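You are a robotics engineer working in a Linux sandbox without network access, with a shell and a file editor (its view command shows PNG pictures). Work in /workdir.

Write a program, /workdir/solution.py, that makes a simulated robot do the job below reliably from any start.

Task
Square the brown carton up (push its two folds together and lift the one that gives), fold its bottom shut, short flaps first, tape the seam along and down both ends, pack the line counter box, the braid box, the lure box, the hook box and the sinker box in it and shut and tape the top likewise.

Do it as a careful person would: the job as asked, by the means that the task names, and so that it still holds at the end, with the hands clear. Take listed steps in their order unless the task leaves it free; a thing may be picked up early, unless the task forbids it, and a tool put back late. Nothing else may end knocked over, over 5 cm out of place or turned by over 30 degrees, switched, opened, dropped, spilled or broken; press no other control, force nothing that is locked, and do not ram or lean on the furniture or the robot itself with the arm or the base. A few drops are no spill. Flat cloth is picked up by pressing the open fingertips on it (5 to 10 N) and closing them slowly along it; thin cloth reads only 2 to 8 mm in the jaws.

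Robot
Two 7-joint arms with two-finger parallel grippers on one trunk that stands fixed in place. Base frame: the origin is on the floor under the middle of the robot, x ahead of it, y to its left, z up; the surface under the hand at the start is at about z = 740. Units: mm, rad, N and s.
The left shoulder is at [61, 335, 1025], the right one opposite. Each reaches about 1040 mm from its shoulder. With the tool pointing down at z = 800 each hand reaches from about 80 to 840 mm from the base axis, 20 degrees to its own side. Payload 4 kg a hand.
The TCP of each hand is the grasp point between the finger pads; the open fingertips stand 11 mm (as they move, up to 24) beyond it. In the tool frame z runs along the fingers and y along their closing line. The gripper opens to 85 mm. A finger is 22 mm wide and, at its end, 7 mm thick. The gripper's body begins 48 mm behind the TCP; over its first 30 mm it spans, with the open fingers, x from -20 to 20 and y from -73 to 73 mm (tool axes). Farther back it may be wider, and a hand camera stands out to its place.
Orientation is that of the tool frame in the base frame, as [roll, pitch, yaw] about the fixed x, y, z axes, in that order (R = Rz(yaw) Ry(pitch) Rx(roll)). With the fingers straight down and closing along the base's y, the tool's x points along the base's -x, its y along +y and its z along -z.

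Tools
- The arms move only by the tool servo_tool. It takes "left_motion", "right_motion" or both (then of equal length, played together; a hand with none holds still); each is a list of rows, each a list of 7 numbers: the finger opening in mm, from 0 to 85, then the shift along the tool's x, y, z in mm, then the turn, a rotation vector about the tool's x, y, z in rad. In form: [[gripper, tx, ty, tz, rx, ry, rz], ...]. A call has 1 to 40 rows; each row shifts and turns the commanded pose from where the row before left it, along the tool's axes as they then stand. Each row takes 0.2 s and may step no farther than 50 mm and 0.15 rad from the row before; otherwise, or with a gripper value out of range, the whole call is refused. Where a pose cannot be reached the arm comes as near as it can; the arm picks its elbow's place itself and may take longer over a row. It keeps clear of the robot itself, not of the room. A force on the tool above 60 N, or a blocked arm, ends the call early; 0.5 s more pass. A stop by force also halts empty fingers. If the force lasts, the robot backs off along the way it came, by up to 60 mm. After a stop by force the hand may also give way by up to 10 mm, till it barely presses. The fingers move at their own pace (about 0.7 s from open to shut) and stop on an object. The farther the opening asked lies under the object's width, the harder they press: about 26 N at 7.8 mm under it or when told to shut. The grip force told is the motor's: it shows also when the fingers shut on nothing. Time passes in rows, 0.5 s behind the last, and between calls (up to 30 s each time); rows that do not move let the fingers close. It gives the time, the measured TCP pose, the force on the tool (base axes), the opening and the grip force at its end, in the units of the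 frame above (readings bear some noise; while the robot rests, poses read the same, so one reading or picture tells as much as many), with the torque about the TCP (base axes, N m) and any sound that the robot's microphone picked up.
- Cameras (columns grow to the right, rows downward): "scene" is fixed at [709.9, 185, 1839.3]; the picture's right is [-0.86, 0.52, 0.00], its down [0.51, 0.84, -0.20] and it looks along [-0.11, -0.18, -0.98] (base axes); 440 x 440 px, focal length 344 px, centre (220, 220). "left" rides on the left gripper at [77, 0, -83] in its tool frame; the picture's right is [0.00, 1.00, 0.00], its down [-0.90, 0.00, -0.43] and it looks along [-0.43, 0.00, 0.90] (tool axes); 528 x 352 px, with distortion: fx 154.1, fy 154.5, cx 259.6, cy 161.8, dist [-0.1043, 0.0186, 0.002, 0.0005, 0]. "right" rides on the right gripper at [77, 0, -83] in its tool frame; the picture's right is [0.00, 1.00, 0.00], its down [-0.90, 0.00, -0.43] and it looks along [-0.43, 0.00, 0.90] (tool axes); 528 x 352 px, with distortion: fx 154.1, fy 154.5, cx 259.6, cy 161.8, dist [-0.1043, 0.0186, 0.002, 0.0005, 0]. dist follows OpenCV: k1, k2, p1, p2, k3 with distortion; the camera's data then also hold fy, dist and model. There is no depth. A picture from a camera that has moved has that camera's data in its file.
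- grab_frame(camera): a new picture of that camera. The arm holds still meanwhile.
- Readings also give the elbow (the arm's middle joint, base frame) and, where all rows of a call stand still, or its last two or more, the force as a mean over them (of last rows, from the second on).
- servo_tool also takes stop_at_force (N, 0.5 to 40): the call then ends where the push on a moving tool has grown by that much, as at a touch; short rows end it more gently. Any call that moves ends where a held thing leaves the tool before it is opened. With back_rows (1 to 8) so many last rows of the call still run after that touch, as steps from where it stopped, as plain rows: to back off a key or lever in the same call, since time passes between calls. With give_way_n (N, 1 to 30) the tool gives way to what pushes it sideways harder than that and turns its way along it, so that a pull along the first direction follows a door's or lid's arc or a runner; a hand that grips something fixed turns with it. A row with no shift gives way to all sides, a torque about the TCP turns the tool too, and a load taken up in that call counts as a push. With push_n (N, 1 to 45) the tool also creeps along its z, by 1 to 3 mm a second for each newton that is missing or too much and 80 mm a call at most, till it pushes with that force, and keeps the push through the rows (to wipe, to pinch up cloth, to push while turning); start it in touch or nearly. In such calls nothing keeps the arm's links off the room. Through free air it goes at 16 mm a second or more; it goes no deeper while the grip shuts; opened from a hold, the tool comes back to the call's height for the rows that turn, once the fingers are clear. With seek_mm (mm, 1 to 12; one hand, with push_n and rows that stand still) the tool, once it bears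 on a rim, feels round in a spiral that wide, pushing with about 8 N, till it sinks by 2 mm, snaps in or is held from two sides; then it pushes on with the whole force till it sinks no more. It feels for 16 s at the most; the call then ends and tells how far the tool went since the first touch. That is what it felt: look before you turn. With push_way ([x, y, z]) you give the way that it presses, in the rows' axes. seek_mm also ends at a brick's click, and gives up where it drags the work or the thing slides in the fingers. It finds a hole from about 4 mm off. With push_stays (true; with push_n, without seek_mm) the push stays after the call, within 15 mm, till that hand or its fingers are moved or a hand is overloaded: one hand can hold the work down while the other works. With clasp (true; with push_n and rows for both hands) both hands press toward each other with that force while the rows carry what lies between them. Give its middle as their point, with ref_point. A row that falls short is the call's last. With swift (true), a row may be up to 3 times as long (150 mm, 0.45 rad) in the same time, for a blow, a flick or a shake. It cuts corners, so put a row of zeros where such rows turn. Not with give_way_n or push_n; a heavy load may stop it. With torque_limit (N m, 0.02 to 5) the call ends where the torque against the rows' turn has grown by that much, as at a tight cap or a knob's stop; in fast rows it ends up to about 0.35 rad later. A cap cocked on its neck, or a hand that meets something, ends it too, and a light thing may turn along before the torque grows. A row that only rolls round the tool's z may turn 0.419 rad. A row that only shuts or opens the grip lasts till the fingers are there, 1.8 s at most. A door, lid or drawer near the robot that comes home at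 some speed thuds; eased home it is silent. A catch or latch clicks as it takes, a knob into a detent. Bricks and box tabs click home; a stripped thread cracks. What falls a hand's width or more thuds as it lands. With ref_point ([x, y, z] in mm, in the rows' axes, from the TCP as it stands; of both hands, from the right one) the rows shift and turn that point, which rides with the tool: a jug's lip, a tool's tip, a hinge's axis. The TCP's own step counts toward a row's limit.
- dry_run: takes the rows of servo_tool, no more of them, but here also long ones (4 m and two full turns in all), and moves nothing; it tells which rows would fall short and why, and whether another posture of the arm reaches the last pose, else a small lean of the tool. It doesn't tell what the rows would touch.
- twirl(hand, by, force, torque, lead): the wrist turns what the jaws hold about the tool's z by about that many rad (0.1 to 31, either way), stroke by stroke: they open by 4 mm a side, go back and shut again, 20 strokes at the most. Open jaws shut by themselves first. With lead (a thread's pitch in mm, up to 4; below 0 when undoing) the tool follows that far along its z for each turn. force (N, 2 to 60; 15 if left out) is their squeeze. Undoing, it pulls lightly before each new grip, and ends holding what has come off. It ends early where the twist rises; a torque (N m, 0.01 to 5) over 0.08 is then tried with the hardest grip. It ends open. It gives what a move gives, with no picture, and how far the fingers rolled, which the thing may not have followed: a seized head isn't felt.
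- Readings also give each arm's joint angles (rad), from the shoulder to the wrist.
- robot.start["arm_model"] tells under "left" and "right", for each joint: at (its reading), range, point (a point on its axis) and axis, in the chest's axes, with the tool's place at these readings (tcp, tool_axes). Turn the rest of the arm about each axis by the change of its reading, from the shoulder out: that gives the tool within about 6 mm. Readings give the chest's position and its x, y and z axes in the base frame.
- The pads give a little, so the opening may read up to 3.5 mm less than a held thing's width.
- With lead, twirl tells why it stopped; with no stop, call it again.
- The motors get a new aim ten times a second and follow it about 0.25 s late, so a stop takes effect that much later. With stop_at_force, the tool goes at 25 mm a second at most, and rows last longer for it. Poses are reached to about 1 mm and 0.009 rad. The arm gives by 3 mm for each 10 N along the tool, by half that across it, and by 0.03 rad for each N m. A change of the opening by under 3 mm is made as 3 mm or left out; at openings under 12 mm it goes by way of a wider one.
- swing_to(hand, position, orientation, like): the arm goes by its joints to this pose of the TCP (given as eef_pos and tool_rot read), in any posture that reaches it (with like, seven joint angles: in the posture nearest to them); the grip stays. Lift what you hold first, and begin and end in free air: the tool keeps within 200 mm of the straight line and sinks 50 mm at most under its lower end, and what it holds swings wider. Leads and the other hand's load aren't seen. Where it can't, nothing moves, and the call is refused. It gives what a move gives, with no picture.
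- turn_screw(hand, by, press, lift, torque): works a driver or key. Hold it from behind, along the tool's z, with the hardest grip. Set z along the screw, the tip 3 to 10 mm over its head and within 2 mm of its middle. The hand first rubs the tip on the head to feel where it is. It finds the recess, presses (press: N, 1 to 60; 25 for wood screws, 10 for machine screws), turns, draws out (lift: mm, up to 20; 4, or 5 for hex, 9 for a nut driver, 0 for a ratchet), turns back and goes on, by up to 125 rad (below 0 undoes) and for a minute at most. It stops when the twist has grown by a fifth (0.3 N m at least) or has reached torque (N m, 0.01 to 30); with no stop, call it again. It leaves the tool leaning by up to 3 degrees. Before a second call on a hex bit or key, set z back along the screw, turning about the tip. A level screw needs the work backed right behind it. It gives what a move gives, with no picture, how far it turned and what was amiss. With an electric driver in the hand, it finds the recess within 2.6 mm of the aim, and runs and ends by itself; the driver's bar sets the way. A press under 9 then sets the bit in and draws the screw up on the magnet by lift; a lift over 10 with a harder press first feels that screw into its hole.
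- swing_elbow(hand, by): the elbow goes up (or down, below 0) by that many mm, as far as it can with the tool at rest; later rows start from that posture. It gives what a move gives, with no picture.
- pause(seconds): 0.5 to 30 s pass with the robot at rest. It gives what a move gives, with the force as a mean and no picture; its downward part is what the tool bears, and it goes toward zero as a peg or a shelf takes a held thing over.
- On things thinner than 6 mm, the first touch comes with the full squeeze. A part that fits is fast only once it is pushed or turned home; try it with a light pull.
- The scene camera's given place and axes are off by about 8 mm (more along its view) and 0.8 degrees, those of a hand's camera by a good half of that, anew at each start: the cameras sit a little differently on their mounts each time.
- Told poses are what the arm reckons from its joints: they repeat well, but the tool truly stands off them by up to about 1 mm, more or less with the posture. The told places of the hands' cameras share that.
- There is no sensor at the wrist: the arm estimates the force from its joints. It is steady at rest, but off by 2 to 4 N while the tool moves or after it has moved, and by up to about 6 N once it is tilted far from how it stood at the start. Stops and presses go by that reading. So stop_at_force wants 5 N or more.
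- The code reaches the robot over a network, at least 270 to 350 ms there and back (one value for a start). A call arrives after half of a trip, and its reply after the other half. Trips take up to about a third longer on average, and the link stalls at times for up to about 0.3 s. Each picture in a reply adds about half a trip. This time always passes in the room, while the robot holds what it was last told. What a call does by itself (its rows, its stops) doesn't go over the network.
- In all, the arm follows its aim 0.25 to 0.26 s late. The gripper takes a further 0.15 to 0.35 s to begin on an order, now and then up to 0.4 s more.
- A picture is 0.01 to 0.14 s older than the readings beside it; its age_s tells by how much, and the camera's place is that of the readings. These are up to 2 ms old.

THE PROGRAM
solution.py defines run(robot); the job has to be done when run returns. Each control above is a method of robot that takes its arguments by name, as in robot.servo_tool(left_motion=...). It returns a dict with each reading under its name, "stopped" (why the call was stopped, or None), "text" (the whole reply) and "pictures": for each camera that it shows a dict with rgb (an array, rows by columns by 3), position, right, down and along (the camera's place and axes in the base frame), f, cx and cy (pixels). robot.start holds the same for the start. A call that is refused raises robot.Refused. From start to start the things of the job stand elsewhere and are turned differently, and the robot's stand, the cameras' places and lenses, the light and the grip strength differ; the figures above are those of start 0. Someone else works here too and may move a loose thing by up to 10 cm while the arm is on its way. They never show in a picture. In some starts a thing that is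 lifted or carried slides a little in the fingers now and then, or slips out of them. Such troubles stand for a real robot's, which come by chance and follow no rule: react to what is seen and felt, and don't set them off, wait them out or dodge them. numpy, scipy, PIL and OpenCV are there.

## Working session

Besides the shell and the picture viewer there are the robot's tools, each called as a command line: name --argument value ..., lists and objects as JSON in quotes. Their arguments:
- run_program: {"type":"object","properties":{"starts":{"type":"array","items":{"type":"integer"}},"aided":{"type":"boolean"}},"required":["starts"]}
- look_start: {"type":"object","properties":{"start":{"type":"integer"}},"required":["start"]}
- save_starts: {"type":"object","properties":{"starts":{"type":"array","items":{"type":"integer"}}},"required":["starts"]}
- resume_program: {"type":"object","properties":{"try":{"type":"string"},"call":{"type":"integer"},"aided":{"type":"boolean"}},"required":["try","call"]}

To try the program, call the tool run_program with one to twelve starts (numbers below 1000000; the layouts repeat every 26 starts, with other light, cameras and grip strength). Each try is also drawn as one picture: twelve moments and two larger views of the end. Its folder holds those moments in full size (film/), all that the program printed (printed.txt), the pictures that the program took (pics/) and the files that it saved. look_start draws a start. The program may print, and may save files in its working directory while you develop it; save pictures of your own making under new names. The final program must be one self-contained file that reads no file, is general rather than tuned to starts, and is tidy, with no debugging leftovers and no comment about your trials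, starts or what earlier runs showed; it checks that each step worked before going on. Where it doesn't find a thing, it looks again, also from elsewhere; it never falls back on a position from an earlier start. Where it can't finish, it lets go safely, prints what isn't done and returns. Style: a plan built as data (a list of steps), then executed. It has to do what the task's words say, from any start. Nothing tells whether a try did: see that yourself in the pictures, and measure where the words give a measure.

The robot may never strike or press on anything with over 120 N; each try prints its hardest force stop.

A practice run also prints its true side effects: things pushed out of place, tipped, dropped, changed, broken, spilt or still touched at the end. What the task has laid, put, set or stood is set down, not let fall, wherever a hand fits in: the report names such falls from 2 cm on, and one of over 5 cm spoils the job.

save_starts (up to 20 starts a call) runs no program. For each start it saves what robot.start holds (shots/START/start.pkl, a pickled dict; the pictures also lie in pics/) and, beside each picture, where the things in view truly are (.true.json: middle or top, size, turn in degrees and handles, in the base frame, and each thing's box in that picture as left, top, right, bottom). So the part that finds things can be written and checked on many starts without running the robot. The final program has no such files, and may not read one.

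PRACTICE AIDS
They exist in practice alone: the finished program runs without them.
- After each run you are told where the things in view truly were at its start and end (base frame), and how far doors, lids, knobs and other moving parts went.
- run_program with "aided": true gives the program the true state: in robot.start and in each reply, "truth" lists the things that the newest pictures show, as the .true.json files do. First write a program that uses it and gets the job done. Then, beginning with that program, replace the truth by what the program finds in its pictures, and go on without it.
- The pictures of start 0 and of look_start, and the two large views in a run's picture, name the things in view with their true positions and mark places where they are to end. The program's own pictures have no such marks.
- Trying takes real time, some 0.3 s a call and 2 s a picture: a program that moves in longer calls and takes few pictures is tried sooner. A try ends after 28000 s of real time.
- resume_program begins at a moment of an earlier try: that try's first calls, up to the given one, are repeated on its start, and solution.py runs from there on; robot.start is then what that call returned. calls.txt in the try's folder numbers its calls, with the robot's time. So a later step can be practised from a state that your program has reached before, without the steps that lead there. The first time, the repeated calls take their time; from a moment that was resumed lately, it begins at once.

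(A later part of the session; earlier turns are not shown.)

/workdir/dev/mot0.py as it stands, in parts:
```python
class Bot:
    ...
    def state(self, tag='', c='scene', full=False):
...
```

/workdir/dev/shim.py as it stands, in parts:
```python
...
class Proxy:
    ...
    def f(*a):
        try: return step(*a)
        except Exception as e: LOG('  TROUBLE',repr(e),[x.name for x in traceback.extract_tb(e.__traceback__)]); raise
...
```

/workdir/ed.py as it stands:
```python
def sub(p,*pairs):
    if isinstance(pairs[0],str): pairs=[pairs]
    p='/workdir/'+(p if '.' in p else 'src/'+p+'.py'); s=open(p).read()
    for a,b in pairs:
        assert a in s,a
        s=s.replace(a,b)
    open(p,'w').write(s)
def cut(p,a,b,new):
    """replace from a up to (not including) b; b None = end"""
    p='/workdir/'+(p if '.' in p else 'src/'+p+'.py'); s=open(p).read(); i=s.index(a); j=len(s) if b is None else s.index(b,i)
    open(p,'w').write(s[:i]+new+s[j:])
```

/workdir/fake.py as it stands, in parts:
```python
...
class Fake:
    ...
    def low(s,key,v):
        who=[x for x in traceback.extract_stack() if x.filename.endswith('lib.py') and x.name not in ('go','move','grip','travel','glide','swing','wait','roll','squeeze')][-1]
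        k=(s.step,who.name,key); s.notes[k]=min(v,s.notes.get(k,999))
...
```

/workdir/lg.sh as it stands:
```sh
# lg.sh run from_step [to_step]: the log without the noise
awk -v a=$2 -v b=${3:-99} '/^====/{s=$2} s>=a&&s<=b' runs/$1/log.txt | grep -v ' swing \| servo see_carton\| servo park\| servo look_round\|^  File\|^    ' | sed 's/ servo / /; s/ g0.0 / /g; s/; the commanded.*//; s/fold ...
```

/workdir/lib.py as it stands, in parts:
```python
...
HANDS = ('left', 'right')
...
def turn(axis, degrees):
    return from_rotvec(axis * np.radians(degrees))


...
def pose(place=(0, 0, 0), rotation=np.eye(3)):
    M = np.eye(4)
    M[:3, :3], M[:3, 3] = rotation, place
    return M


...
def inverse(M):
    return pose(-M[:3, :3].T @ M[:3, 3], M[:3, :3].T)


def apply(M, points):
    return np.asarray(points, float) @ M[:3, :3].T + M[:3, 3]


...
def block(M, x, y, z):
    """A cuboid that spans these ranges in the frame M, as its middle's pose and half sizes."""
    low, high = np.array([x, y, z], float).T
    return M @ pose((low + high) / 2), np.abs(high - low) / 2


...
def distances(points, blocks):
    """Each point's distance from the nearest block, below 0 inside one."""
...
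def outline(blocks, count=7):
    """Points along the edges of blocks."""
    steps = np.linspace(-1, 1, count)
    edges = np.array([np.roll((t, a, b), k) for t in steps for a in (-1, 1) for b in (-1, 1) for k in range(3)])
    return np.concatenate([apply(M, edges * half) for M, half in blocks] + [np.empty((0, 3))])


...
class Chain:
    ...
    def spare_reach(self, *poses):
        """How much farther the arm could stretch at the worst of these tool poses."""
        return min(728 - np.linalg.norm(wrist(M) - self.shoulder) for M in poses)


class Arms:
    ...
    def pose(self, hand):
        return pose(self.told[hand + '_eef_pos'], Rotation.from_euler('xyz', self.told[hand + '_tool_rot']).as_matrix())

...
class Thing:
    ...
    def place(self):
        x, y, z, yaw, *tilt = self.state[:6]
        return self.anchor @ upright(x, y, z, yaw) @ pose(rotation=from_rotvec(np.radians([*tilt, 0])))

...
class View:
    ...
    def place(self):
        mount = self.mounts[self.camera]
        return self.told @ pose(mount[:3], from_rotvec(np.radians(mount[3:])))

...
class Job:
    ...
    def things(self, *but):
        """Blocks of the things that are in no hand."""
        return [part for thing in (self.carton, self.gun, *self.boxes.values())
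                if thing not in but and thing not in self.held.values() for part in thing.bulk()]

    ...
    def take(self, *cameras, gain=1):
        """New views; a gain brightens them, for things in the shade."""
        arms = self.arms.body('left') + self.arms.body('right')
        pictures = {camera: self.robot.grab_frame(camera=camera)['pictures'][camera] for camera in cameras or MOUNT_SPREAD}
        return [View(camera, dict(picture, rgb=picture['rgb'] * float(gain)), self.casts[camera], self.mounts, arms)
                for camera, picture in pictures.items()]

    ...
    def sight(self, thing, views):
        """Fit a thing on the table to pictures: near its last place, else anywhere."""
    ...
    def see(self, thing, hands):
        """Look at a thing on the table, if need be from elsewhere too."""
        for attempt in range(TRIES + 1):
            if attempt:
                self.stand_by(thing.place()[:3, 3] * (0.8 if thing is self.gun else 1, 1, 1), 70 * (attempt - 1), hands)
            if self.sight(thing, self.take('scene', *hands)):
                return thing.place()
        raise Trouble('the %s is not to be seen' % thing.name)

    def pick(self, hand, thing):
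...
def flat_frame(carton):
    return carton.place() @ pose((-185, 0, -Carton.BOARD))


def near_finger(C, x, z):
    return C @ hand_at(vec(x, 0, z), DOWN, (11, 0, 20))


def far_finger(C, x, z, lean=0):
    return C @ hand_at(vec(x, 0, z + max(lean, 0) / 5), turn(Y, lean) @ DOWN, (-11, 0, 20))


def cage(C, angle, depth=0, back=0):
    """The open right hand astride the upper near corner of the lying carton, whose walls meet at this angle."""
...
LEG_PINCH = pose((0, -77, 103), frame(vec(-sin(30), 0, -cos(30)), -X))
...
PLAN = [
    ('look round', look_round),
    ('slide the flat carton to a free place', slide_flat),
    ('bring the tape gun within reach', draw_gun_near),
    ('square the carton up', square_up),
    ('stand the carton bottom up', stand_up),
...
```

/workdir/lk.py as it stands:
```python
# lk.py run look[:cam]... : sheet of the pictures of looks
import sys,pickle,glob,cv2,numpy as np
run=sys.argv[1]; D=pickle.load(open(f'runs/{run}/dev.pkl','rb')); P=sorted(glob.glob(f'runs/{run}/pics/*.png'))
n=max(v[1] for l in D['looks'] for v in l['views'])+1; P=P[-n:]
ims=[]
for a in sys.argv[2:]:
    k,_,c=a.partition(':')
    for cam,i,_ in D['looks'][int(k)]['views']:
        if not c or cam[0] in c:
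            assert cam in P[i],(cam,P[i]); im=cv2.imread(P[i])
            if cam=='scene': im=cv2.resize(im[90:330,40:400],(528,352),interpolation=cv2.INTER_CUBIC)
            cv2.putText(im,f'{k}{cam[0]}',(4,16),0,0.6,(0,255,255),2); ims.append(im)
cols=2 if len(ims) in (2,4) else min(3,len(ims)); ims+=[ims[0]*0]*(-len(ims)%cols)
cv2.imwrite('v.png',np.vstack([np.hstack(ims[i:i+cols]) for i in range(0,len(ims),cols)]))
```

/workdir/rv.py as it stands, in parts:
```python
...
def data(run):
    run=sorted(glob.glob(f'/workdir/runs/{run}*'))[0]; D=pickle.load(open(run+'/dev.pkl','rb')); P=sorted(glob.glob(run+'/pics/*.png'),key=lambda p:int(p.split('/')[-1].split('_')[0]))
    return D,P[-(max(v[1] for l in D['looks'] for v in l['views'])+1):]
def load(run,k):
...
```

```bash
cd /workdir && bash lg.sh 053_start129 1 3 | cut -c1-170 | grep -v "dry row" | head -60; cat src/60_square.py; python - <<'E'
from rv import *
D,P=data('053_start129')
for k,l in enumerate(D['looks'][:13]):
    t=l['truth'].get('sinker box'); print(k,l['step'],l['kind'],[v[0][0] for v in l['views']],t and (t['centre'],t['tilt']))
E
```

```text
==== 1 slide the flat carton to a free place
28 90s bring_both L 764 283 842 F 1 -1 1  
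30 93s bring_both R 618 102 841 F -0 -1 -2  
  SEE carton #6  1s a0.51  708 208 50 | 2 0 0 0 0 err [ 0.1 -0.5 -0.1] | 0 0 0 0 0 tilt 0 
34 97s slide_flat L 764 283 786 F 2 -1 1 R 618 102 786 F -1 0 -0  
35 98s slide_flat L 764 283 777 F 0 -0 7 R 618 102 777 F -4 -0 5  
36 103s slide_flat L 664 316 776 F 6 -2 7 R 521 133 777 F 1 -3 7  
37 105s slide_flat L 660 315 851 F 2 -1 0 R 517 133 851 F -2 1 -2  
  SEE carton #7  1s a0.54  606 241 51 | 2 0 0 0 0 err [ 0.7 -0.4 -0.2] | 0 0 0 0 0 tilt 0 
==== 2 bring the tape gun within reach
48 127s shove_gun L 946 272 813 F 1 1 -0 g60.0  
  SEE tape gun #8  0s a66 28 [ 1115.7   110.8   304.2] err [ 6.5  1.3  0.  -0.8  0. ]
51 130s shove_gun L 990 240 774 F -1 1 -1 g60.0  
52 135s shove_gun L 954 190 776 F 0 0 0 g42.0  
53 137s shove_gun L 954 190 776 F -0 -2 1 g22.1  
54 140s shove_gun L 909 221 776 F 0 -0 -0 g22.1  
55 142s shove_gun L 909 221 776 F 1 -0 0 g60.7  
56 144s shove_gun L 865 252 814 F 0 -1 1 g60.7  
  SEE tape gun #9  0s a66 29 [1069.3  139.8  -36.6] err [ 6.2  0.1  0.  -0.6  0. ]
==== 3 square the carton up
60 150s pop_open L 736 402 820 F 1 -2 1 g50.9  
62 154s pop_open R 480 84 850 F -1 -1 -2 g49.7  
  SEE carton #10  1s a0.53  606 241 51 | 2 0 0 0 0 err [-0.1  0.1  0.1] | 0 0 0 0 0 tilt 0 
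66 157s pop_open L 733 400 805 F 0 -1 0 g50.9 R 480 83 805 F 1 -0 -3 g49.7  
67 159s pop_open L 733 400 764 F 0 -1 2 g50.9 R 479 83 763 F -2 1 -1 g49.9  
68 161s pop_open L 729 398 766 F 7 6 2 g50.9 R 487 91 761 F -8 -8 1 g49.7  
69 163s pop_open L 729 399 785 F 8 8 0 g50.9 R 487 92 778 F -8 -10 -3 g49.7  
70 165s pop_open L 726 400 790 F 19 19 3 g50.9 R 489 93 775 F -20 -22 1 g49.7  
71 169s pop_open L 722 394 769 F 12 11 0 g50.9 R 495 101 838 F -12 -11 3 g49.9  
  SEE carton #11  2s a0.52  602 238 52 | 33 0 0 0 0 err [-0.2 -0.2  0.1] | -1 0 0 0 0 tilt 2 
75 179s pop_open L 726 392 766 F 2 -1 0 g50.9 R 499 106 837 F -2 -1 -2 g49.7  
76 180s pop_open L 735 402 766 F 2 -1 1 g50.9 R 488 94 820 F 1 1 -2 g49.7  
77 182s pop_open L 736 402 822 F 1 -1 0 g50.9 R 480 84 919 F -1 1 -4 g49.7  
  SEE carton #12  2s a0.58  605 237 51 | 25 0 0 0 0 err [-0.  -0.4 -0. ] | -0 0 0 0 0 tilt 0 
84 193s overbend R 486 88 877 F -2 1 -2 g55.7  
85 195s overbend L 732 395 766 F 1 -0 1 g50.9 R 506 113 819 F -1 1 -1 g55.7  
86 200s overbend L 648 291 766 F 2 1 2 g50.9 R 506 113 905 F -2 -1 -1 g56.4  
87 202s overbend R 506 114 902 F -4 -2 8 g56.9  
88 205s overbend L 720 380 962 F 1 -1 -1 g50.9  
89 208s overbend R 531 146 896 F -1 -1 -1 g55.2  STOP 19 stopped in row 9 (right hand): the held thing left the tool;
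90 212s overbend R 561 182 859 F -1 -2 5 g55.2  
91 242s pause overbend L 720 380 963 F 1 -2 -0 g50.9 R 561 182 859 F -0 -2 4 g55.2  
92 248s overbend R 493 100 985 F -1 -1 0 g54.7  
  SEE carton #13  2s a0.48  525 137 51 | 93 0 0 0 0 err [ 0.7 -0.4  0. ] | -0 0 0 0 0 tilt 0 


# ---------------------------------------------------------------- squaring the carton up
# The flat carton's frame has its origin on the table under the near fold, and x points to the far fold.

def flat_frame(carton):
    return carton.place() @ pose((-185, 0, -Carton.BOARD))


def near_finger(C, x, z):
    return C @ hand_at(vec(x, 0, z), DOWN, (11, 0, 20))


def far_finger(C, x, z, lean=0):
    return C @ hand_at(vec(x, 0, z + max(lean, 0) / 5), turn(Y, lean) @ DOWN, (-11, 0, 20))


def cage(C, angle, depth=0, back=0):
    """The open right hand astride the upper near corner of the lying carton, whose walls meet at this angle."""
    opening, lean = 55, 25
    R = frame(vec(sin(lean), 0, -cos(lean)), -Y)
    z = 8 + 150 * sin(angle) - opening * sin(lean) - depth
    if angle > 90 - lean:
        x = 150 - (4 + (z - 4) * cos(angle)) / sin(angle)
    else:
        x = 147 - 150 * cos(angle) + (4 + 150 * sin(angle) - z) * sin(lean) / cos(lean)
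    return C @ hand_at(vec(x - back, 0, z), R, (0, -np.sign(R[0, 1]) * opening / 2, tip(opening)))


def room_to_square(job, C, others):
    """By how much the tightest of the needs of squaring is met, were the flat carton at C."""
    taken = [block(C, (-26, 400), (-33, 33), (-50, 200)), block(C, (0, 370), (-127, 127), (-50, 200))]
    left, right = (job.arms.chain[hand] for hand in HANDS)
    return min(distances(others, taken).min() - 6,
               left.spare_reach(far_finger(C, 380, 3, -6), far_finger(C, 263, 6, 14), far_finger(C, 246, 6, 22)) - 6,
               right.spare_reach(cage(C, 135), near_finger(C, 0, 160)) - 6,
               415 - left.spare_reach(C @ pose((126, 0, 79), turn(X, -90)) @ LEG_PINCH @ pose((0, 0, -60))),
               -apply(inverse(job.edge) @ C, [(0, 51, 0), (390, 51, 0)])[:, 1].max() - 15,
               -apply(inverse(job.leaflet) @ C, [(0, -127, 0), (370, -127, 0)])[:, 1].max() - 10)


def slide_flat(job):
    """Slide the flat carton under two fingertips until both folds are free and in reach."""
    arms = job.arms
    shoves = sorted(itertools.product(range(-180, 91, 10), range(-100, 181, 10), range(-20, 46, 5)),
                    key=lambda shove: np.hypot(*shove[:2]) + 2.5 * abs(shove[2]))
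    for _ in range(TRIES):
        C, others = flat_frame(job.carton), outline(job.things(job.carton), 9)
        if room_to_square(job, C, others) > -3:
            return
        best = -np.inf, C
        for x, y, turned in shoves:
            goal = C @ upright(185 + x, y, 0, turned) @ pose((-185, 0, 0))
            room = room_to_square(job, goal, others)
            if room > best[0] + 0.5 and all(distances(others, [block(between(C, goal, share), (0, 370), (-127, 127),
                                                                     (-50, 200))]).min() > 0 for share in (0.25, 0.5, 0.75)):
                best = room, goal
            if best[0] > 4:
                break
        if best[0] < room_to_square(job, C, others) + 3:
            return
        stations = [between(C, best[1], share) for share in np.linspace(0, 1, 7)]
        ways = {}
        for hand, x in (('left', 280), ('right', 50)):
            toward = unit((arms.chain[hand].shoulder - apply(C, (x, 0, 0)))[:2] @ C[:2, :2])

            def press(lean):
                R = frame(-vec(*toward * sin(lean), cos(lean)), X)
                return [station @ hand_on(vec(x, 0, 5.5), Z, R) for station in stations]

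            ways[hand] = press(job.least_lean(hand, press, (12, 20, 28, 36, 44), 15))
        arms.opening.update(left=0, right=0)
        job.bring_both({hand: [raised(way[0], 70)] + way for hand, way in ways.items()})
        job.see_carton()
        if apart(flat_frame(job.carton), C)[0] < 12:
            arms.move(**{hand: raised(way[0], 15) for hand, way in ways.items()})
            arms.move(**{hand: way[0] for hand, way in ways.items()}, speed=20, rest=1)
            arms.go(**ways, speed=40, spin=10, rest=1)
            arms.move(**{hand: raised(arms.aim[hand], 80) for hand in HANDS})
            job.carton.put(best[1] @ pose((185, 0, Carton.BOARD)))
        job.see_carton(hands=HANDS)


def pop_open(job, harder):
    """Push the two folds together and lift the near one, which gives."""
    arms, carton = job.arms, job.carton
    arms.opening.update(left=50, right=50)
    for _ in range(TRIES):
        C = flat_frame(carton)
        lean = job.least_lean('left', lambda lean: [far_finger(C, 380, 3, lean), far_finger(C, 380, 60, lean)], (0, -3, -6, -9), 5)
        arms.travel('left', [far_finger(C, 380, 60, lean), far_finger(C, 378, 3, lean), far_finger(C, 246, 6, 22)],
                    others=[near_finger(C, 24, 140)])
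        arms.travel('right', [near_finger(C, -6, 90), near_finger(C, -6, 3), near_finger(C, 24, 140), cage(C, 135)],
                    others=[far_finger(C, 275, 6, 16)])
        job.see_carton()
        if max(apart(flat_frame(carton), C)) < 10:
            break
        slide_flat(job)
    C = flat_frame(carton)

    def squeeze(far, near, z, **how):
        arms.move(left=far_finger(C, far, z, lean), right=near_finger(C, near, z), **how)

    squeeze(378, -6, 45)
    squeeze(378, -6, 3, speed=50)
    squeeze(366, 10, 3, speed=20)
    squeeze(366, 12, 23, speed=20)
    squeeze(354 - harder, 24 + harder, 23, speed=10, rest=2)
    arms.move(left=far_finger(C, 354 - harder, 6, lean), right=near_finger(C, 24, 78), speed=30, rest=3)
    push = (arms.force('left') - arms.force('right')) @ C[:3, 0] / 2
    carton.put(C @ pose((175, 0, Carton.BOARD)))
    carton.state[6] = 35
    if push > 19:
        squeeze(366, 10, 3, speed=20)
        squeeze(378, -6, 3, speed=20)
    elif job.sight_carton(job.take(), {6: (3, 47)}) and carton.angle > 20:
        angles = (45, 55, 65, 78, 60, 45, 35)
        arms.move(left=[far_finger(C, 244 + 150 * cos(a), 6, max(lean, a - 62)) for a in angles],
                  right=[near_finger(C, 24, 150 * sin(a) - 8) for a in angles], speed=40, rest=2)
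        arms.move(left=far_finger(C, 381, 6, lean), right=near_finger(C, 8, 60), speed=40)
    arms.move(left=raised(arms.aim['left'], 55), right=near_finger(C, -6, 160))
    carton.put(C @ pose((190, 0, Carton.BOARD)))


def overbend(job):
    """Push the walls well past the square and keep them there, so that they spring back to the square."""
    arms, carton = job.arms, job.carton
    C, first = flat_frame(carton), min(carton.angle, 88)
    lean = job.least_lean('left', lambda lean: [far_finger(C, 378, 6, lean)], (0, -3, -6, -9), 5)
    angles = np.linspace(first, 90, 8)
    drawn = 150 * (cos(first) - cos(angles))
    behind = [far_finger(C, 372 - shift, 6, max(lean, a - 68)) for a, shift in zip(angles, drawn)]
    astride = [cage(C, a, -1, shift) for a, shift in zip(angles, drawn)]
    arms.opening.update(left=50, right=55)
    if apart(arms.aim['left'], behind[0])[0] > 30:
        arms.travel('left', [behind[0] @ pose((8, 0, -90))] + behind)
    arms.travel('right', [cage(C, first, -60, 15)] + astride + [cage(C, 135, 0, drawn[-1])])
    arms.move(left=behind[0] @ pose((4, 0, 0)), right=cage(C, first, -3, 10), speed=100)
    arms.move(left=behind, right=astride, speed=40, rest=1)
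    unloaded = arms.force('right')[2]
    for depth in (8, 11, 14):      # pressed to the table, the carton stays put without the left hand
        arms.move(right=cage(C, 90, depth, drawn[-1]), speed=15, rest=1)
        if arms.force('right')[2] > unloaded + 7:
            break
    C = C @ pose((1.5 - drawn[-1], 0, 0))
    arms.move(left=[far_finger(C, 390, 6, 20), far_finger(C, 470, 30, 0), far_finger(C, 500, 200, -20)])
    arms.move(right=[cage(C, *step) for step in ((95, depth - 1), (100, depth - 2), (110, depth / 2), (120, 2), (137, 1))], speed=30)
    arms.wait(30)
    arms.move(right=[cage(C, a, -4) for a in (120, 110, 100, 90)] + [cage(C, 90, -10, 10), cage(C, 90, -80, 20)], speed=50)
    carton.put(C @ pose((185, 0, Carton.BOARD)))
    carton.state[6] = 88


def square_up(job):
    for attempt in range(2 * TRIES + 1):
        if job.carton.angle > 85:
            return
        if job.carton.angle < 12:
            pop_open(job, min(2 * attempt, 6))
            job.see_carton({6: (2, 50)})
        else:
            overbend(job)
            job.see_carton({6: (30, 98)}, HANDS)
    raise Trouble('the carton does not stay square')


LEG_PINCH = pose((0, -77, 103), frame(vec(-sin(30), 0, -cos(30)), -X))


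def stand_up(job):
    """Pinch the upper long flap of the bottom and stand the carton on its top flaps."""
    arms, carton = job.arms, job.carton
    W = job.best_spot(ON_LEGS, [('left', [raised(LEG_PINCH, 20)]), *closing_works(), *clasping_works(0)], 20)
    for _ in range(2 * TRIES):
        if carton.lying and carton.angle < 80:
            square_up(job)
        K = carton.middle()
        if not carton.lying and max(apart(K, W)) < 20:
            return
        carried = [pose((*between(K, W, share)[:2, 3], height), between(K, W, share)[:3, :3]) @ LEG_PINCH
                   for share, height in ((0, 890), (0.25, 925), (0.5, 935), (0.75, 920), (1, 890))]
        arms.opening['left'] = 50
        arms.travel('left', [K @ LEG_PINCH @ pose((0, 0, -70)), K @ LEG_PINCH, *carried, W @ LEG_PINCH])
        job.see_carton()
        if apart(carton.middle(), K)[0] > 10:
            continue
        arms.move(left=carton.middle() @ LEG_PINCH, rest=1)
        arms.grip(left=0)
        if arms.width('left') > 1:
            job.pick('left', carton)
            try:
                arms.move(left=carried, speed=80, spin=22, rest=1)
                arms.go(left=raised(W, 2) @ LEG_PINCH, speed=25, rest=2, guard=12)
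            except Lost:
                pass
            middle = arms.pose('left') @ inverse(LEG_PINCH)
            carton.lying = middle[2, 2] < 0.7
            rests = upright(*middle[:2, 3], TABLE + Carton.BOARD if carton.lying else ON_LEGS, yaw_of(middle))
            job.let_go('left', 40, rests @ pose(-75 * carton.lying * X))
        arms.opening['left'] = 40
        arms.move(left=arms.aim['left'] @ pose((0, 0, -60)), rest=1)
        job.see_carton({6: (78, 100)}, HANDS)
    raise Trouble('the carton does not stand in its place')
0 0 take ['s', 'l', 'r'] ([424.0, 75.0, 754.0], 0)
1 0 take ['l'] ([424.0, 75.0, 754.0], 0)
2 0 take ['l'] ([424.0, 75.0, 754.0], 0)
3 0 take ['l'] ([424.0, 75.0, 754.0], 0)
4 0 take ['r'] ([424.0, 75.0, 754.0], 0)
5 0 take ['r'] ([424.0, 75.0, 754.0], 0)
6 1 carton ['s', 'l', 'r'] ([424.0, 75.0, 754.0], 0)
7 1 carton ['s', 'l', 'r'] ([424.0, 75.0, 754.0], 0)
8 2 thing ['s', 'l'] ([424.0, 75.0, 754.0], 0)
9 2 thing ['s', 'l'] ([424.0, 75.0, 754.0], 0)
10 3 carton ['s', 'l', 'r'] ([424.0, 75.0, 754.0], 0)
11 3 carton ['s', 'l', 'r'] ([440.0, 65.0, 770.0], 90)
12 3 carton ['s', 'l', 'r'] ([440.0, 65.0, 770.0], 90)
```

```bash
cd /workdir && python lk.py 053_start129 10:sr 11:sr && python - <<'E'
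from rv import *
job,V,l=load('053_start129',10)
C=flat_frame(job.carton); others=outline(job.things(job.carton),9)
taken = [block(C, (-26, 400), (-33, 33), (-50, 200)), block(C, (0, 370), (-127, 127), (-50, 200))]
left, right = (job.arms.chain[hand] for hand in HANDS)
print(distances(others, taken).min() - 6,
               left.spare_reach(far_finger(C, 380, 3, -6), far_finger(C, 263, 6, 14), far_finger(C, 246, 6, 22)) - 6,
               right.spare_reach(cage(C, 135), near_finger(C, 0, 160)) - 6,
               415 - left.spare_reach(C @ pose((126, 0, 79), turn(X, -90)) @ LEG_PINCH @ pose((0, 0, -60))),
               -apply(inverse(job.edge) @ C, [(0, 51, 0), (390, 51, 0)])[:, 1].max() - 15,
               -apply(inverse(job.leaflet) @ C, [(0, -127, 0), (370, -127, 0)])[:, 1].max() - 10)
E
cat fake.py all.sh
```

```text
-5.162639394380605 52.61932403620085 -10.46717869288807 107.1198283446854 -7.531057747388729 203.5474461728981
import sys,time,pickle,traceback
import lib, tools
from lib import *
np.set_printoptions(precision=0,suppress=True,linewidth=200)
L=pickle.load(open('layouts.pkl','rb'))
class Refused(Exception): pass
class Fake:
    Refused=Refused
    def __init__(s,n):
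        s.start=tools.start(n); s.ch={h:Chain(s.start,h) for h in HANDS}; s.q={h:np.array(s.start[h+'_joint angles']) for h in HANDS}; s.g=dict.fromkeys(HANDS,85.); s.notes={}; s.n=0; s.sw=0
        s.M={h:s.ch[h].forward(s.q[h])[0] for h in HANDS}; s.job=None
    def reply(s,text=''):
        r=dict(stopped=None,text=text)
        for h in HANDS:
            M=s.M[h]; g=s.g[h]
            if g==0 and h=='left' and (s.job.held.get(h) is s.job.gun or (M[2,3]<790 and np.linalg.norm(M[:3,3]-s.job.gun.place()[:3,3])<200 and M[2,2]>-0.8)): g=22.4
            if g==0 and h=='left' and s.step==4: g=3.6
            if g in (48,34,40) : g+=3.2
            r.update({h+'_eef_pos':M[:3,3].copy(),h+'_tool_rot':Rotation.from_matrix(M[:3,:3]).as_euler('xyz'),h+'_joint angles':s.q[h],h+'_force':[0,0,0],h+'_grip_width':g})
        return r
    def low(s,key,v):
        who=[x for x in traceback.extract_stack() if x.filename.endswith('lib.py') and x.name not in ('go','move','grip','travel','glide','swing','wait','roll','squeeze')][-1]
        k=(s.step,who.name,key); s.notes[k]=min(v,s.notes.get(k,999))
    def check(s,h):
        j=s.job
        if j.gun_home is None: return
        M,P,_=s.ch[h].forward(s.q[h]); hp=apply(s.M[h],hand_points(s.g[h])); arm=np.vstack([np.linspace(P[2],P[3],4),np.linspace(P[3],P[5],7)])
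        busy=[t for t in j.boxes.values() if np.linalg.norm(t.place()[:3,3]-M[:3,3])<60 and s.step>8]+([j.gun] if np.linalg.norm(j.gun.place()[:3,3]-M[:3,3])<230 and M[2,2]>-0.8 else [])
        B=j.things(j.carton,*busy,*j.packed)+j.obstacles()[2:3]
        v=distances(hp,B).min()
        if v<2: s.low(h[0]+' hand-thing',v)
        if hp[:,2].min()<741: s.low(h[0]+' table',hp[:,2].min()-740)
        v=min(distances(arm,j.obstacles()).min()-48,distances(hp[-80:],j.things() if not j.carton.lying and not 8<=s.step<=8 else B).min()+5)
        if v<2: s.low(h[0]+' arm-thing',v)
        o=HANDS[1-HANDS.index(h)]; Po=s.ch[o].forward(s.q[o])[1]; Mo=s.M[o]
        OB=[rod(Po[1],Po[3],48),rod(Po[3],Po[5],42),block(Mo,(-38,38),(-38,38),(-345,-80)),block(Mo,(-56,99),(-22,22),(-116,-80)),block(Mo,(-18,18),(-65,65),(-85,-20))]
        pts=np.vstack([hp,apply(s.M[h],outline(j.arms.load[h],4))])
        v=min(distances(pts,OB).min(),distances(arm,OB).min()-45)
        if v<6: s.low('arm-arm',v)
        if v<-3 and len(sys.argv)<3: print('   arm-arm',h,M[:3,3],100*s.q[h],100*s.q[o],distances(pts,OB).min(),distances(arm,OB).argmin(),[distances(arm,[b]).min().round() for b in OB])
    def play(s,k,real):
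        s.n+=1; q=dict(s.q); M=dict(s.M); n=len(next(v for a,v in k.items() if a.endswith('_motion')))
        for i in range(n):
            for h in HANDS:
                if h+'_motion' in k:
                    r=k[h+'_motion'][i]; N=M[h]@pose(r[1:4],from_rotvec(r[4:]))
                    if real: assert np.linalg.norm(r[1:4])<=50.01 and np.linalg.norm(r[4:])<=0.1501
                    t=s.ch[h].follow([M[h],N],q[h])
                    if t is None:
                        if real: s.low(h[0]+' REACH',s.ch[h].spare_reach(N)); len(sys.argv)<3 and print('  reach',s.step,i,n,N[:3,3],100*q[h])
                        return 'would fall short: row out of reach'
                    q[h],M[h]=t[-1],N
                    if real:
                        s.q[h],s.M[h],s.g[h]=q[h],N,r[0]
                        if i%3==0 or i==n-1: s.check(h)
        return 'heard: snap'
    def servo_tool(s,**k): return s.reply(s.play(k,True))
    def dry_run(s,**k): return dict(text=s.play(k,False))
    def pause(s,seconds): return s.reply()
    def swing_to(s,hand,position,orientation,like):
        ch=s.ch[hand]; P=np.array([ch.forward(q)[0][:3,3] for q in np.linspace(s.q[hand],like,15)]); a,b=P[0],P[-1]; t=np.clip((P-a)@(b-a)/((b-a)@(b-a)+1e-6),0,1)
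        if np.linalg.norm(P-a-t[:,None]*(b-a),axis=1).max()>200 or P[:,2].min()<min(a[2],b[2])-50: raise Refused('x')
        s.sw+=1; s.q[hand]=np.array(like); s.M[hand]=pose(position,Rotation.from_euler('xyz',orientation).as_matrix()); return s.reply()
def sight_carton(job,views,unknown):
    return True
Job.take=lambda job,*c,**k:[0,0]; Job.sight_carton=sight_carton; Job.sight=lambda *a:True
Job.glimpse=lambda *a: None; lib.see_inside=lambda *a: True
lib.tape_shows=lambda *a:1
LOGS=[]; _pw=lib.packing_way
def pw(job,box,*a):
    w=_pw(job,box,*a)
    if w is None: LOGS.append('NONE')
    else:
        H=inverse(job.carton.middle())@w[3]; LOGS.append('%s%.0f/%.0f'%(w[0][0],np.degrees(np.arcsin(H[2,1])),np.degrees(np.arcsin(w[2][0,2]))))
    return w
lib.packing_way=pw
_travel=Arms.travel
def travel(a,hand,path,later=(),**k):
    try: _travel(a,hand,path,later,**k)
    except Trouble:
        if len(sys.argv)<6:
            import rv; np.set_printoptions(precision=0); ch=a.chain[hand]; P=ch.postures(path,a.joints(hand),a.body(OTHER[hand])); print('  spare',[round(ch.spare_reach(M)) for M in path],'postures',len(P),'carton',job.carton.state[[0,1,3]],'gun',job.gun.state[[0,1,3]],job.gun_home[:2,3])
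            for _,q in P[:2]: print('  ',100*q,end=' '); rv.rooms(job,hand,[q])
            if hasattr(f,'pre'): print('  before',f.pre)
            start,goal=a.aim[hand],path[0]; top=max(start[2,3],goal[2,3]); print('  now',start[:3,3],100*a.joints(hand),'turn',apart(start,goal))
            for extra in (None,0,100):
                via=[] if extra is None else [a.aloft(hand,M,top+extra-M[2,3]) for M in (start,goal)]
                lead=ch.follow([start]+via+[goal],a.joints(hand)); print('  ',extra,end=' '); rv.rooms(job,hand,lead[::2]) if lead is not None else print('no follow')
        raise
    f.pre=(100*a.joints(hand),a.aim[hand][:3,3]); t=a.chain[hand].follow(path,a.joints(hand)); ch=a.chain[hand]
    r=-1 if t is None else np.minimum(t-ch.low,ch.high-t).min(0)
    if np.min(r)<0.05: f.low('limit q%d'%(np.argmin(r)+1),100*np.min(r))
Arms.travel=travel
for n in map(int,sys.argv[1:]):
    t0=time.time(); f=Fake(n); job=f.job=Job(f); l=L[n]; f.step=0; info=[]; tight=[]
    job.stand_by(vec(600,60,780))
    job.carton.put(upright(*l['o'],744,l['yaw'])@pose((185,0,0))); job.gun.put(upright(*l['hub'][:2],769,l['hub'][2])); job.gun_home=job.gun.place()
    for k,b in job.boxes.items():
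        c,y,_=l['boxes'].get(k,((300,0),0,0)); b.put(upright(*c,b.state[2],y))
    job.box_places=[b.place()[:2,3] for b in job.boxes.values()]
    job.edge=upright(*l['edge'][0],740,l['edge'][1]); job.leaflet=upright(*l['leaf'][0],740,l['leaf'][1]+180)
    job.leaflet=job.leaflet@pose((apply(inverse(job.leaflet),job.gun.place()[:3,3])[0]+130,0,0))
    try:
        for f.step,(name,step,*d) in list(enumerate(PLAN))[1:]:
            c0=job.carton.state[[0,1,3]].copy(); g0=job.gun.state[[0,1,3]].copy(); step(job,*d)
            if f.step==1: info.append('slide %s r%.0f'%(job.carton.state[[0,1,3]]-c0,room_to_square(job,flat_frame(job.carton),outline(job.things(job.carton),9))))
            if f.step==2: info.append('gun %s'%((job.gun.state[[0,1,3]]-g0+180)%360-180))
            if f.step in (4,8): info.append('%s'%job.carton.state[[0,1,3]]); tight.append('%s'%job.carton.state[[0,1,3]]+' '.join('%d:%.0f'%(k,v) for k,v in enumerate(job.dbg) if v<0))
    except Trouble as e: info.append('TROUBLE %d %s in %s'%(f.step,e,[x.name+':%d'%x.lineno for x in traceback.extract_tb(e.__traceback__)][1:-1]))
    print(n,*LOGS,end=' '); LOGS.clear()
    print(*tight,*(info if len(sys.argv)<5 else [x for x in info if 'TROUBLE' in x]),'sw',f.sw,'%.0fs'%(time.time()-t0),*['%d %s %s %.0f;'%(*k,v) for k,v in f.notes.items()],flush=True)
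export OMP_NUM_THREADS=1; cat src/*.py > lib.py
(python fake.py 0 1 2 3 4 5 6 7 8 9 10 11 12 > /tmp/a.txt &  python fake.py 13 14 15 16 17 18 19 20 21 22 23 24 25 > /tmp/b.txt; wait); cat /tmp/a.txt /tmp/b.txt | cut -c1-220
```

View /workdir/v.png

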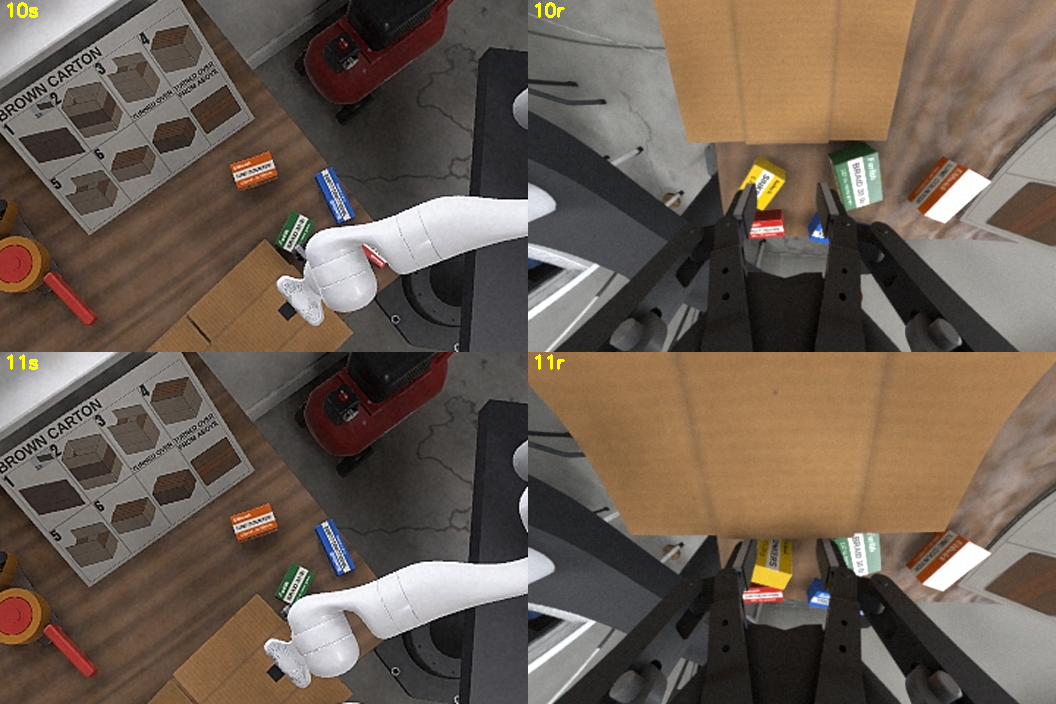

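```bash
cd /workdir && python - <<'E'
from ed import *
sub('60_square',[('block(C, (-26, 400), (-33, 33), (-50, 200))','block(C, (-30, 400), (-35, 35), (-50, 200))'),
('right.spare_reach(cage(C, 135), near_finger(C, 0, 160)) - 6','right.spare_reach(cage(C, 135, 0, 110), near_finger(C, 0, 160)) - 6'),
('near_finger(C, 24, 140), cage(C, 135)],','near_finger(C, 24, 140), cage(C, 135, 0, 110)],')])
sub('50_job','''            if self.sight(thing, self.take('scene', *hands)):
                return thing.place()
''','''            if self.sight(thing, self.take('scene', *hands)):
                return thing.place()
            thing.fallen |= attempt > 0
''')
E
cat src/*.py > lib.py; cat > t_slide.py <<'E'
import sys,re
src=open('fake.py').read()
src=src.replace("list(enumerate(PLAN))[1:]","list(enumerate(PLAN))[1:5]").replace("print(*tight,*(info if len(sys.argv)<5 else [x for x in info if 'TROUBLE' in x])","print(*info[:1],*[x for x in info if 'TROUBLE' in x]")
exec(src)
E
export OMP_NUM_THREADS=1; (python t_slide.py 0 1 2 3 4 5 6 7 8 9 10 11 12 > /tmp/a.txt &  python t_slide.py 13 14 15 16 17 18 19 20 21 22 23 24 25 > /tmp/b.txt; wait); cat /tmp/a.txt /tmp/b.txt | cut -c1-200
```

```text
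0 slide [-83.  46.  15.] r-8 sw 5 11s
1 slide [-26.  43.   5.] r8 sw 3 3s
2 slide [-1. 41. 30.] r6 sw 3 4s
3 slide [0. 0. 0.] r22 sw 8 3s
4 slide [0. 0. 0.] r11 sw 6 3s
5 slide [22. -0.  0.] r4 sw 7 3s
6 slide [-52. -31.   0.] r8 sw 5 4s
7 slide [-14.  14.  10.] r8 sw 6 4s
8 slide [ 7. 19. -5.] r7 sw 8 4s
9 slide [0. 0. 0.] r22 sw 6 3s
10 slide [-14.  14.   5.] r5 sw 7 4s
11 slide [-27.  17.  10.] r-2 sw 5 8s 3 overbend l table 1;
12 slide [-26.  66.  20.] r7 sw 3 4s
13 slide [ 0.  0. -5.] r10 sw 6 4s
14 slide [0. 0. 5.] r7 sw 7 4s
15 slide [ 0.  0. 15.] r7 sw 6 3s 3 overbend l table 1;
16 slide [0. 0. 5.] r9 sw 7 4s
17 slide [13.  5.  0.] r5 sw 6 4s
18 slide [-51.  16. -15.] r5 sw 6 4s
19 slide [ 0.  0. 15.] r7 sw 6 4s 3 overbend l table 1;
20 slide [-19.  40.   0.] r5 sw 6 3s
21 slide [-17. -25.   5.] r-5 sw 9 12s
22 slide [-28.  31.   5.] r5 sw 6 4s
23 slide [12. 16.  0.] r14 sw 7 3s
24 slide [-14.   2.  15.] r6 sw 6 4s 3 overbend l table 1;
25 slide [-109.   24.    5.] r-6 sw 3 11s 3 pop_open r hand-thing -4;Traceback (most recent call last):
  File "<stdin>", line 2, in <module>
  File "/workdir/ed.py", line 4, in sub
    for a,b in pairs:
        ^^^
ValueError: too many values to unpack (expected 2)
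```

```bash
cd /workdir && python - <<'E'
from ed import *
sub('60_square',('block(C, (-26, 400), (-33, 33), (-50, 200))','block(C, (-30, 400), (-35, 35), (-50, 200))'),
('right.spare_reach(cage(C, 135), near_finger(C, 0, 160)) - 6','right.spare_reach(cage(C, 135, 0, 110), near_finger(C, 0, 160)) - 6'),
('near_finger(C, 24, 140), cage(C, 135)],','near_finger(C, 24, 140), cage(C, 135, 0, 110)],'))
sub('50_job','''            if self.sight(thing, self.take('scene', *hands)):
                return thing.place()
''','''            if self.sight(thing, self.take('scene', *hands)):
                return thing.place()
            thing.fallen |= attempt > 0
''')
E
cat src/*.py > lib.py
export OMP_NUM_THREADS=1; (python t_slide.py 0 1 2 3 4 5 6 7 8 9 10 11 12 > /tmp/a.txt &  python t_slide.py 13 14 15 16 17 18 19 20 21 22 23 24 25 > /tmp/b.txt; wait); cat /tmp/a.txt /tmp/b.txt | cut -c1-200
```

```text
0 slide [-65.  55.  10.] r5 sw 6 4s
1 slide [-26.  43.   5.] r8 sw 3 3s
2 slide [-1. 41. 30.] r6 sw 3 4s
3 slide [0. 0. 0.] r18 sw 8 3s
4 slide [0. 0. 0.] r9 sw 6 3s
5 slide [22. -0.  0.] r4 sw 7 3s
6 slide [0. 0. 0.] r5 sw 5 3s
7 slide [-14.  14.  10.] r6 sw 6 4s
8 slide [ 7. 19. -5.] r7 sw 8 4s
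9 slide [0. 0. 0.] r18 sw 6 3s
10 slide [-14.  14.   5.] r5 sw 7 4s
11 slide [-27.  17.  10.] r-2 sw 5 8s 3 overbend l table 1;
12 slide [-26.  66.  20.] r7 sw 3 4s
13 slide [ 0.  0. -5.] r6 sw 6 3s
14 slide [0. 0. 5.] r7 sw 7 3s
15 slide [-35.  35.   0.] r5 sw 3 3s 3 overbend l table 1;
16 slide [0. 0. 5.] r9 sw 7 4s
17 slide [13.  5.  0.] r5 sw 6 3s
18 slide [0. 0. 0.] r2 sw 7 4s
19 slide [-35.  35.   0.] r4 sw 3 3s 3 overbend l table 1;
20 slide [-11.  34.   5.] r5 sw 6 4s
21 slide [-17. -25.   5.] r-5 sw 9 12s
22 slide [-28.  31.   5.] r5 sw 6 4s
23 slide [12. 16.  0.] r13 sw 7 4s
24 slide [-46.  29.   0.] r4 sw 6 4s 3 overbend l table 1;
25 slide [ 0.  0. 20.] r9 sw 9 4s 3 pop_open limit q4 3; 3 overbend limit q4 3;
```

```bash
cd /workdir && cat > /tmp/t.py <<'E'
import sys
sys.argv=['x','11','21','25','18']
src=open('fake.py').read()
src=src.replace("list(enumerate(PLAN))[1:]","list(enumerate(PLAN))[1:4]").replace("            if f.step==2:","""            if f.step==1:
                C=flat_frame(job.carton); others=outline(job.things(job.carton),9); left, right = (job.arms.chain[hand] for hand in HANDS)
                taken = [block(C, (-30, 400), (-35, 35), (-50, 200)), block(C, (0, 370), (-127, 127), (-50, 200))]
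                print(job.carton.state[[0,1,3]],np.round([distances(others, taken).min() - 6,
               left.spare_reach(far_finger(C, 380, 3, -6), far_finger(C, 263, 6, 14), far_finger(C, 246, 6, 22)) - 6,
               right.spare_reach(cage(C, 135,0,110), near_finger(C, 0, 160)) - 6, right.spare_reach(near_finger(C, 24, 140),near_finger(C,24,78)),
               415 - left.spare_reach(C @ pose((126, 0, 79), turn(X, -90)) @ LEG_PINCH @ pose((0, 0, -60))),
               -apply(inverse(job.edge) @ C, [(0, 51, 0), (390, 51, 0)])[:, 1].max() - 15,
               -apply(inverse(job.leaflet) @ C, [(0, -127, 0), (370, -127, 0)])[:, 1].max() - 10]))
            if f.step==2:""").replace("    if np.min(r)<0.05: f.low(","    if np.min(r)<0.05: print(hand,[round(ch.spare_reach(M)) for M in path],ch.low[3],ch.high[3]); f.low(")
exec(src)
E
python /tmp/t.py
```

```text
[653. 105.  50.] [  5.  -2. 134. 125.  85.   2. 157.]
11 sw 2 7s 3 overbend l table 1;
[684. 116.  61.] [ -2.   1.  90.  83.  41.  -5. 186.]
21 sw 3 10s
[708. 209.  71.] [24. 11.  9.  3. 27. 41. 39.]
right [37, 48, 3, 22] 0.03491 2.53073
left [-3, 12, 17, 23, 29, 35, 30, 21, 13] 0.03491 2.53073
25 sw 3 3s 3 pop_open limit q4 3; 3 overbend limit q4 3;
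[658. 191.  51.] [  8.   2.  85.  74. 118.  65. 129.]
18 sw 1 2s
```

```bash
cd /workdir && python - <<'E'
from ed import *
sub('60_square',('right.spare_reach(cage(C, 135, 0, 110), near_finger(C, 0, 160)) - 6','right.spare_reach(cage(C, 135, 0, 110), near_finger(C, 24, 160)) - 8'),
("lambda lean: [far_finger(C, 378, 6, lean)], (0, -3, -6, -9), 5)","lambda lean: [far_finger(C, 380, z, lean) for z in (6, 96)], (0, -3, -6, -9), 5)"))
E
cat src/*.py > lib.py; python /tmp/t.py; python - <<'E'
from rv import *
D,P=data('050_start3')
for k in range(88,len(D['looks'])):
    l=D['looks'][k]; print(k,l['step'],l['kind'],[v[0] for v in l['views']],l['truth'].get('red tape gun'))
print(sorted(D['states']), D['states'][7]['calls'])
E
cat res.py
```

```text
[653. 105.  50.] [  5.  -2. 134. 125.  85.   2. 157.]
11 sw 2 7s 3 overbend l table 1;
[684. 116.  61.] [ -2.   1.  90.  83.  41.  -5. 186.]
21 sw 3 11s
[695. 193.  66.] [ 7.  9. 37. 29. 42. 58. 46.]
25 sw 3 2s
[658. 191.  51.] [  8.   2.  85.  74. 118.  65. 129.]
18 sw 2 2s
88 16 held ['left'] {'name': 'red tape gun', 'centre': [967.0, 151.0, 769.0], 'size': [307.0, 125.0, 58.0], 'yaw': -52.0, 'tilt': 0, 'foot_top_z': [740.0, 798.0], 'handles': [[896.0, 214.0, 769.0]]}
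89 16 carton ['scene', 'left', 'right'] {'name': 'red tape gun', 'centre': [534.0, -116.0, 965.0], 'size': [307.0, 125.0, 58.0], 'yaw': -88.0, 'tilt': 90, 'foot_top_z': [809.0, 1121.0], 'handles': [[533.0, -95.0, 1058.0]]}
90 16 held ['left'] {'name': 'red tape gun', 'centre': [534.0, -116.0, 965.0], 'size': [307.0, 125.0, 58.0], 'yaw': -88.0, 'tilt': 90, 'foot_top_z': [809.0, 1121.0], 'handles': [[533.0, -95.0, 1058.0]]}
91 16 carton ['scene', 'left', 'right'] {'name': 'red tape gun', 'centre': [517.0, 251.0, 984.0], 'size': [307.0, 125.0, 58.0], 'yaw': -88.0, 'tilt': 89, 'foot_top_z': [839.0, 1129.0], 'handles': [[514.0, 335.0, 1029.0]]}
92 16 thing ['scene', 'left'] {'name': 'red tape gun', 'centre': [795.0, 172.0, 786.0], 'size': [307.0, 125.0, 58.0], 'yaw': -78.0, 'tilt': 90, 'foot_top_z': [706.0, 865.0], 'handles': [[776.0, 261.0, 758.0]]}
93 16 thing ['scene', 'left'] {'name': 'red tape gun', 'centre': [795.0, 172.0, 786.0], 'size': [307.0, 125.0, 58.0], 'yaw': -78.0, 'tilt': 90, 'foot_top_z': [706.0, 865.0], 'handles': [[776.0, 261.0, 758.0]]}
94 16 thing ['scene', 'left'] {'name': 'red tape gun', 'centre': [795.0, 172.0, 786.0], 'size': [307.0, 125.0, 58.0], 'yaw': -78.0, 'tilt': 90, 'foot_top_z': [706.0, 865.0], 'handles': [[776.0, 261.0, 758.0]]}
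95 16 thing ['scene', 'left'] {'name': 'red tape gun', 'centre': [795.0, 172.0, 786.0], 'size': [307.0, 125.0, 58.0], 'yaw': -78.0, 'tilt': 90, 'foot_top_z': [706.0, 865.0], 'handles': [[776.0, 261.0, 758.0]]}
[1, 2, 3, 4, 5, 6, 7, 8, 9, 10, 11, 12, 13, 14, 15, 16] 147
# res.py run_folder first [last] [exp]: builds a resume program, prints the call to resume from
import sys,pickle,base64,subprocess
st=pickle.load(open(f'runs/{sys.argv[1]}/dev.pkl','rb'))['states'][int(sys.argv[2])]
open('/tmp/res.py','w').write(f"FIRST,LAST={sys.argv[2]},{sys.argv[3] if len(sys.argv)>3 else 99}\nSTATE={base64.b64encode(pickle.dumps(st))!r}\n")
subprocess.run(['./mk.sh','dev','/tmp/res.py']+sys.argv[4:]); print('resume at call',st['calls'])
```

```bash
cd /workdir && cat src/10_geometry.py | sed -n 1,138p
```

```text
"""Square a flat carton, shut and tape its bottom, pack five boxes and shut and tape its top.

Lengths are in mm, angles in degrees unless they are joint angles, and poses are 4 x 4
matrices in the base frame.  The job is the list PLAN at the end of this file.
"""
import contextlib
import itertools
import re

import cv2
import numpy as np
from scipy.spatial.transform import Rotation

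HANDS = ('left', 'right')
SIDE = {'left': 1, 'right': -1}
OTHER = {'left': 'right', 'right': 'left'}
TABLE = 740.0
X, Y, Z = np.eye(3)


class Trouble(Exception):
    """A step could not be done."""


class NoWay(Trouble):
    """An arm finds no free way to a pose."""


class Lost(Trouble):
    """What a hand held has slipped out of it."""


# ---------------------------------------------------------------- geometry

def vec(*values):
    return np.array(values, float)


def unit(v):
    return np.asarray(v, float) / np.linalg.norm(v)


def sin(degrees):
    return np.sin(np.radians(degrees))


def cos(degrees):
    return np.cos(np.radians(degrees))


def from_rotvec(v):
    return cv2.Rodrigues(np.asarray(v, float))[0]


def to_rotvec(R):
    return Rotation.from_matrix(R).as_rotvec()


def turn(axis, degrees):
    return from_rotvec(axis * np.radians(degrees))


def frame(z, x):
    """The rotation whose z axis is z and whose x axis is as near to x as it can be."""
    z = unit(z)
    x = unit(x - z * (x @ z))
    return np.column_stack([x, np.cross(z, x), z])


def pose(place=(0, 0, 0), rotation=np.eye(3)):
    M = np.eye(4)
    M[:3, :3], M[:3, 3] = rotation, place
    return M


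def upright(x, y, z, yaw):
    return pose((x, y, z), turn(Z, yaw))


def yaw_of(M):
    return np.degrees(np.arctan2(M[1, 0], M[0, 0]))


def inverse(M):
    return pose(-M[:3, :3].T @ M[:3, 3], M[:3, :3].T)


def apply(M, points):
    return np.asarray(points, float) @ M[:3, :3].T + M[:3, 3]


def raised(M, height):
    return pose(M[:3, 3] + height * Z, M[:3, :3])


def between(A, B, share):
    step = to_rotvec(A[:3, :3].T @ B[:3, :3])
    return pose(A[:3, 3] + share * (B[:3, 3] - A[:3, 3]), A[:3, :3] @ from_rotvec(share * step))


def apart(A, B):
    """Distance and angle between two poses."""
    angle = np.linalg.norm(to_rotvec(A[:3, :3].T @ B[:3, :3]))
    return np.linalg.norm(B[:3, 3] - A[:3, 3]), np.degrees(angle)


def in_steps(A, B, shift, angle):
    """How many steps of at most this shift and angle lead from A to B."""
    distance, turned = apart(A, B)
    return int(max(1, np.ceil(max(distance / shift, turned / angle) - 1e-6)))


def block(M, x, y, z):
    """A cuboid that spans these ranges in the frame M, as its middle's pose and half sizes."""
    low, high = np.array([x, y, z], float).T
    return M @ pose((low + high) / 2), np.abs(high - low) / 2


def rod(a, b, radius):
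    M = pose(a, frame(b - a, vec(0.1, 0.2, 1)))
    return block(M, (-radius, radius), (-radius, radius), (0, np.linalg.norm(b - a) + radius / 2))


def distances(points, blocks):
    """Each point's distance from the nearest block, below 0 inside one."""
    nearest = np.full(len(points), 999.0)
    for M, half in blocks:
        out = np.abs((points - M[:3, 3]) @ M[:3, :3]) - half
        nearest = np.minimum(nearest, np.linalg.norm(np.maximum(out, 0), axis=1) + np.minimum(out.max(1), 0))
    return nearest


def outline(blocks, count=7):
    """Points along the edges of blocks."""
    steps = np.linspace(-1, 1, count)
    edges = np.array([np.roll((t, a, b), k) for t in steps for a in (-1, 1) for b in (-1, 1) for k in range(3)])
    return np.concatenate([apply(M, edges * half) for M, half in blocks] + [np.empty((0, 3))])
```

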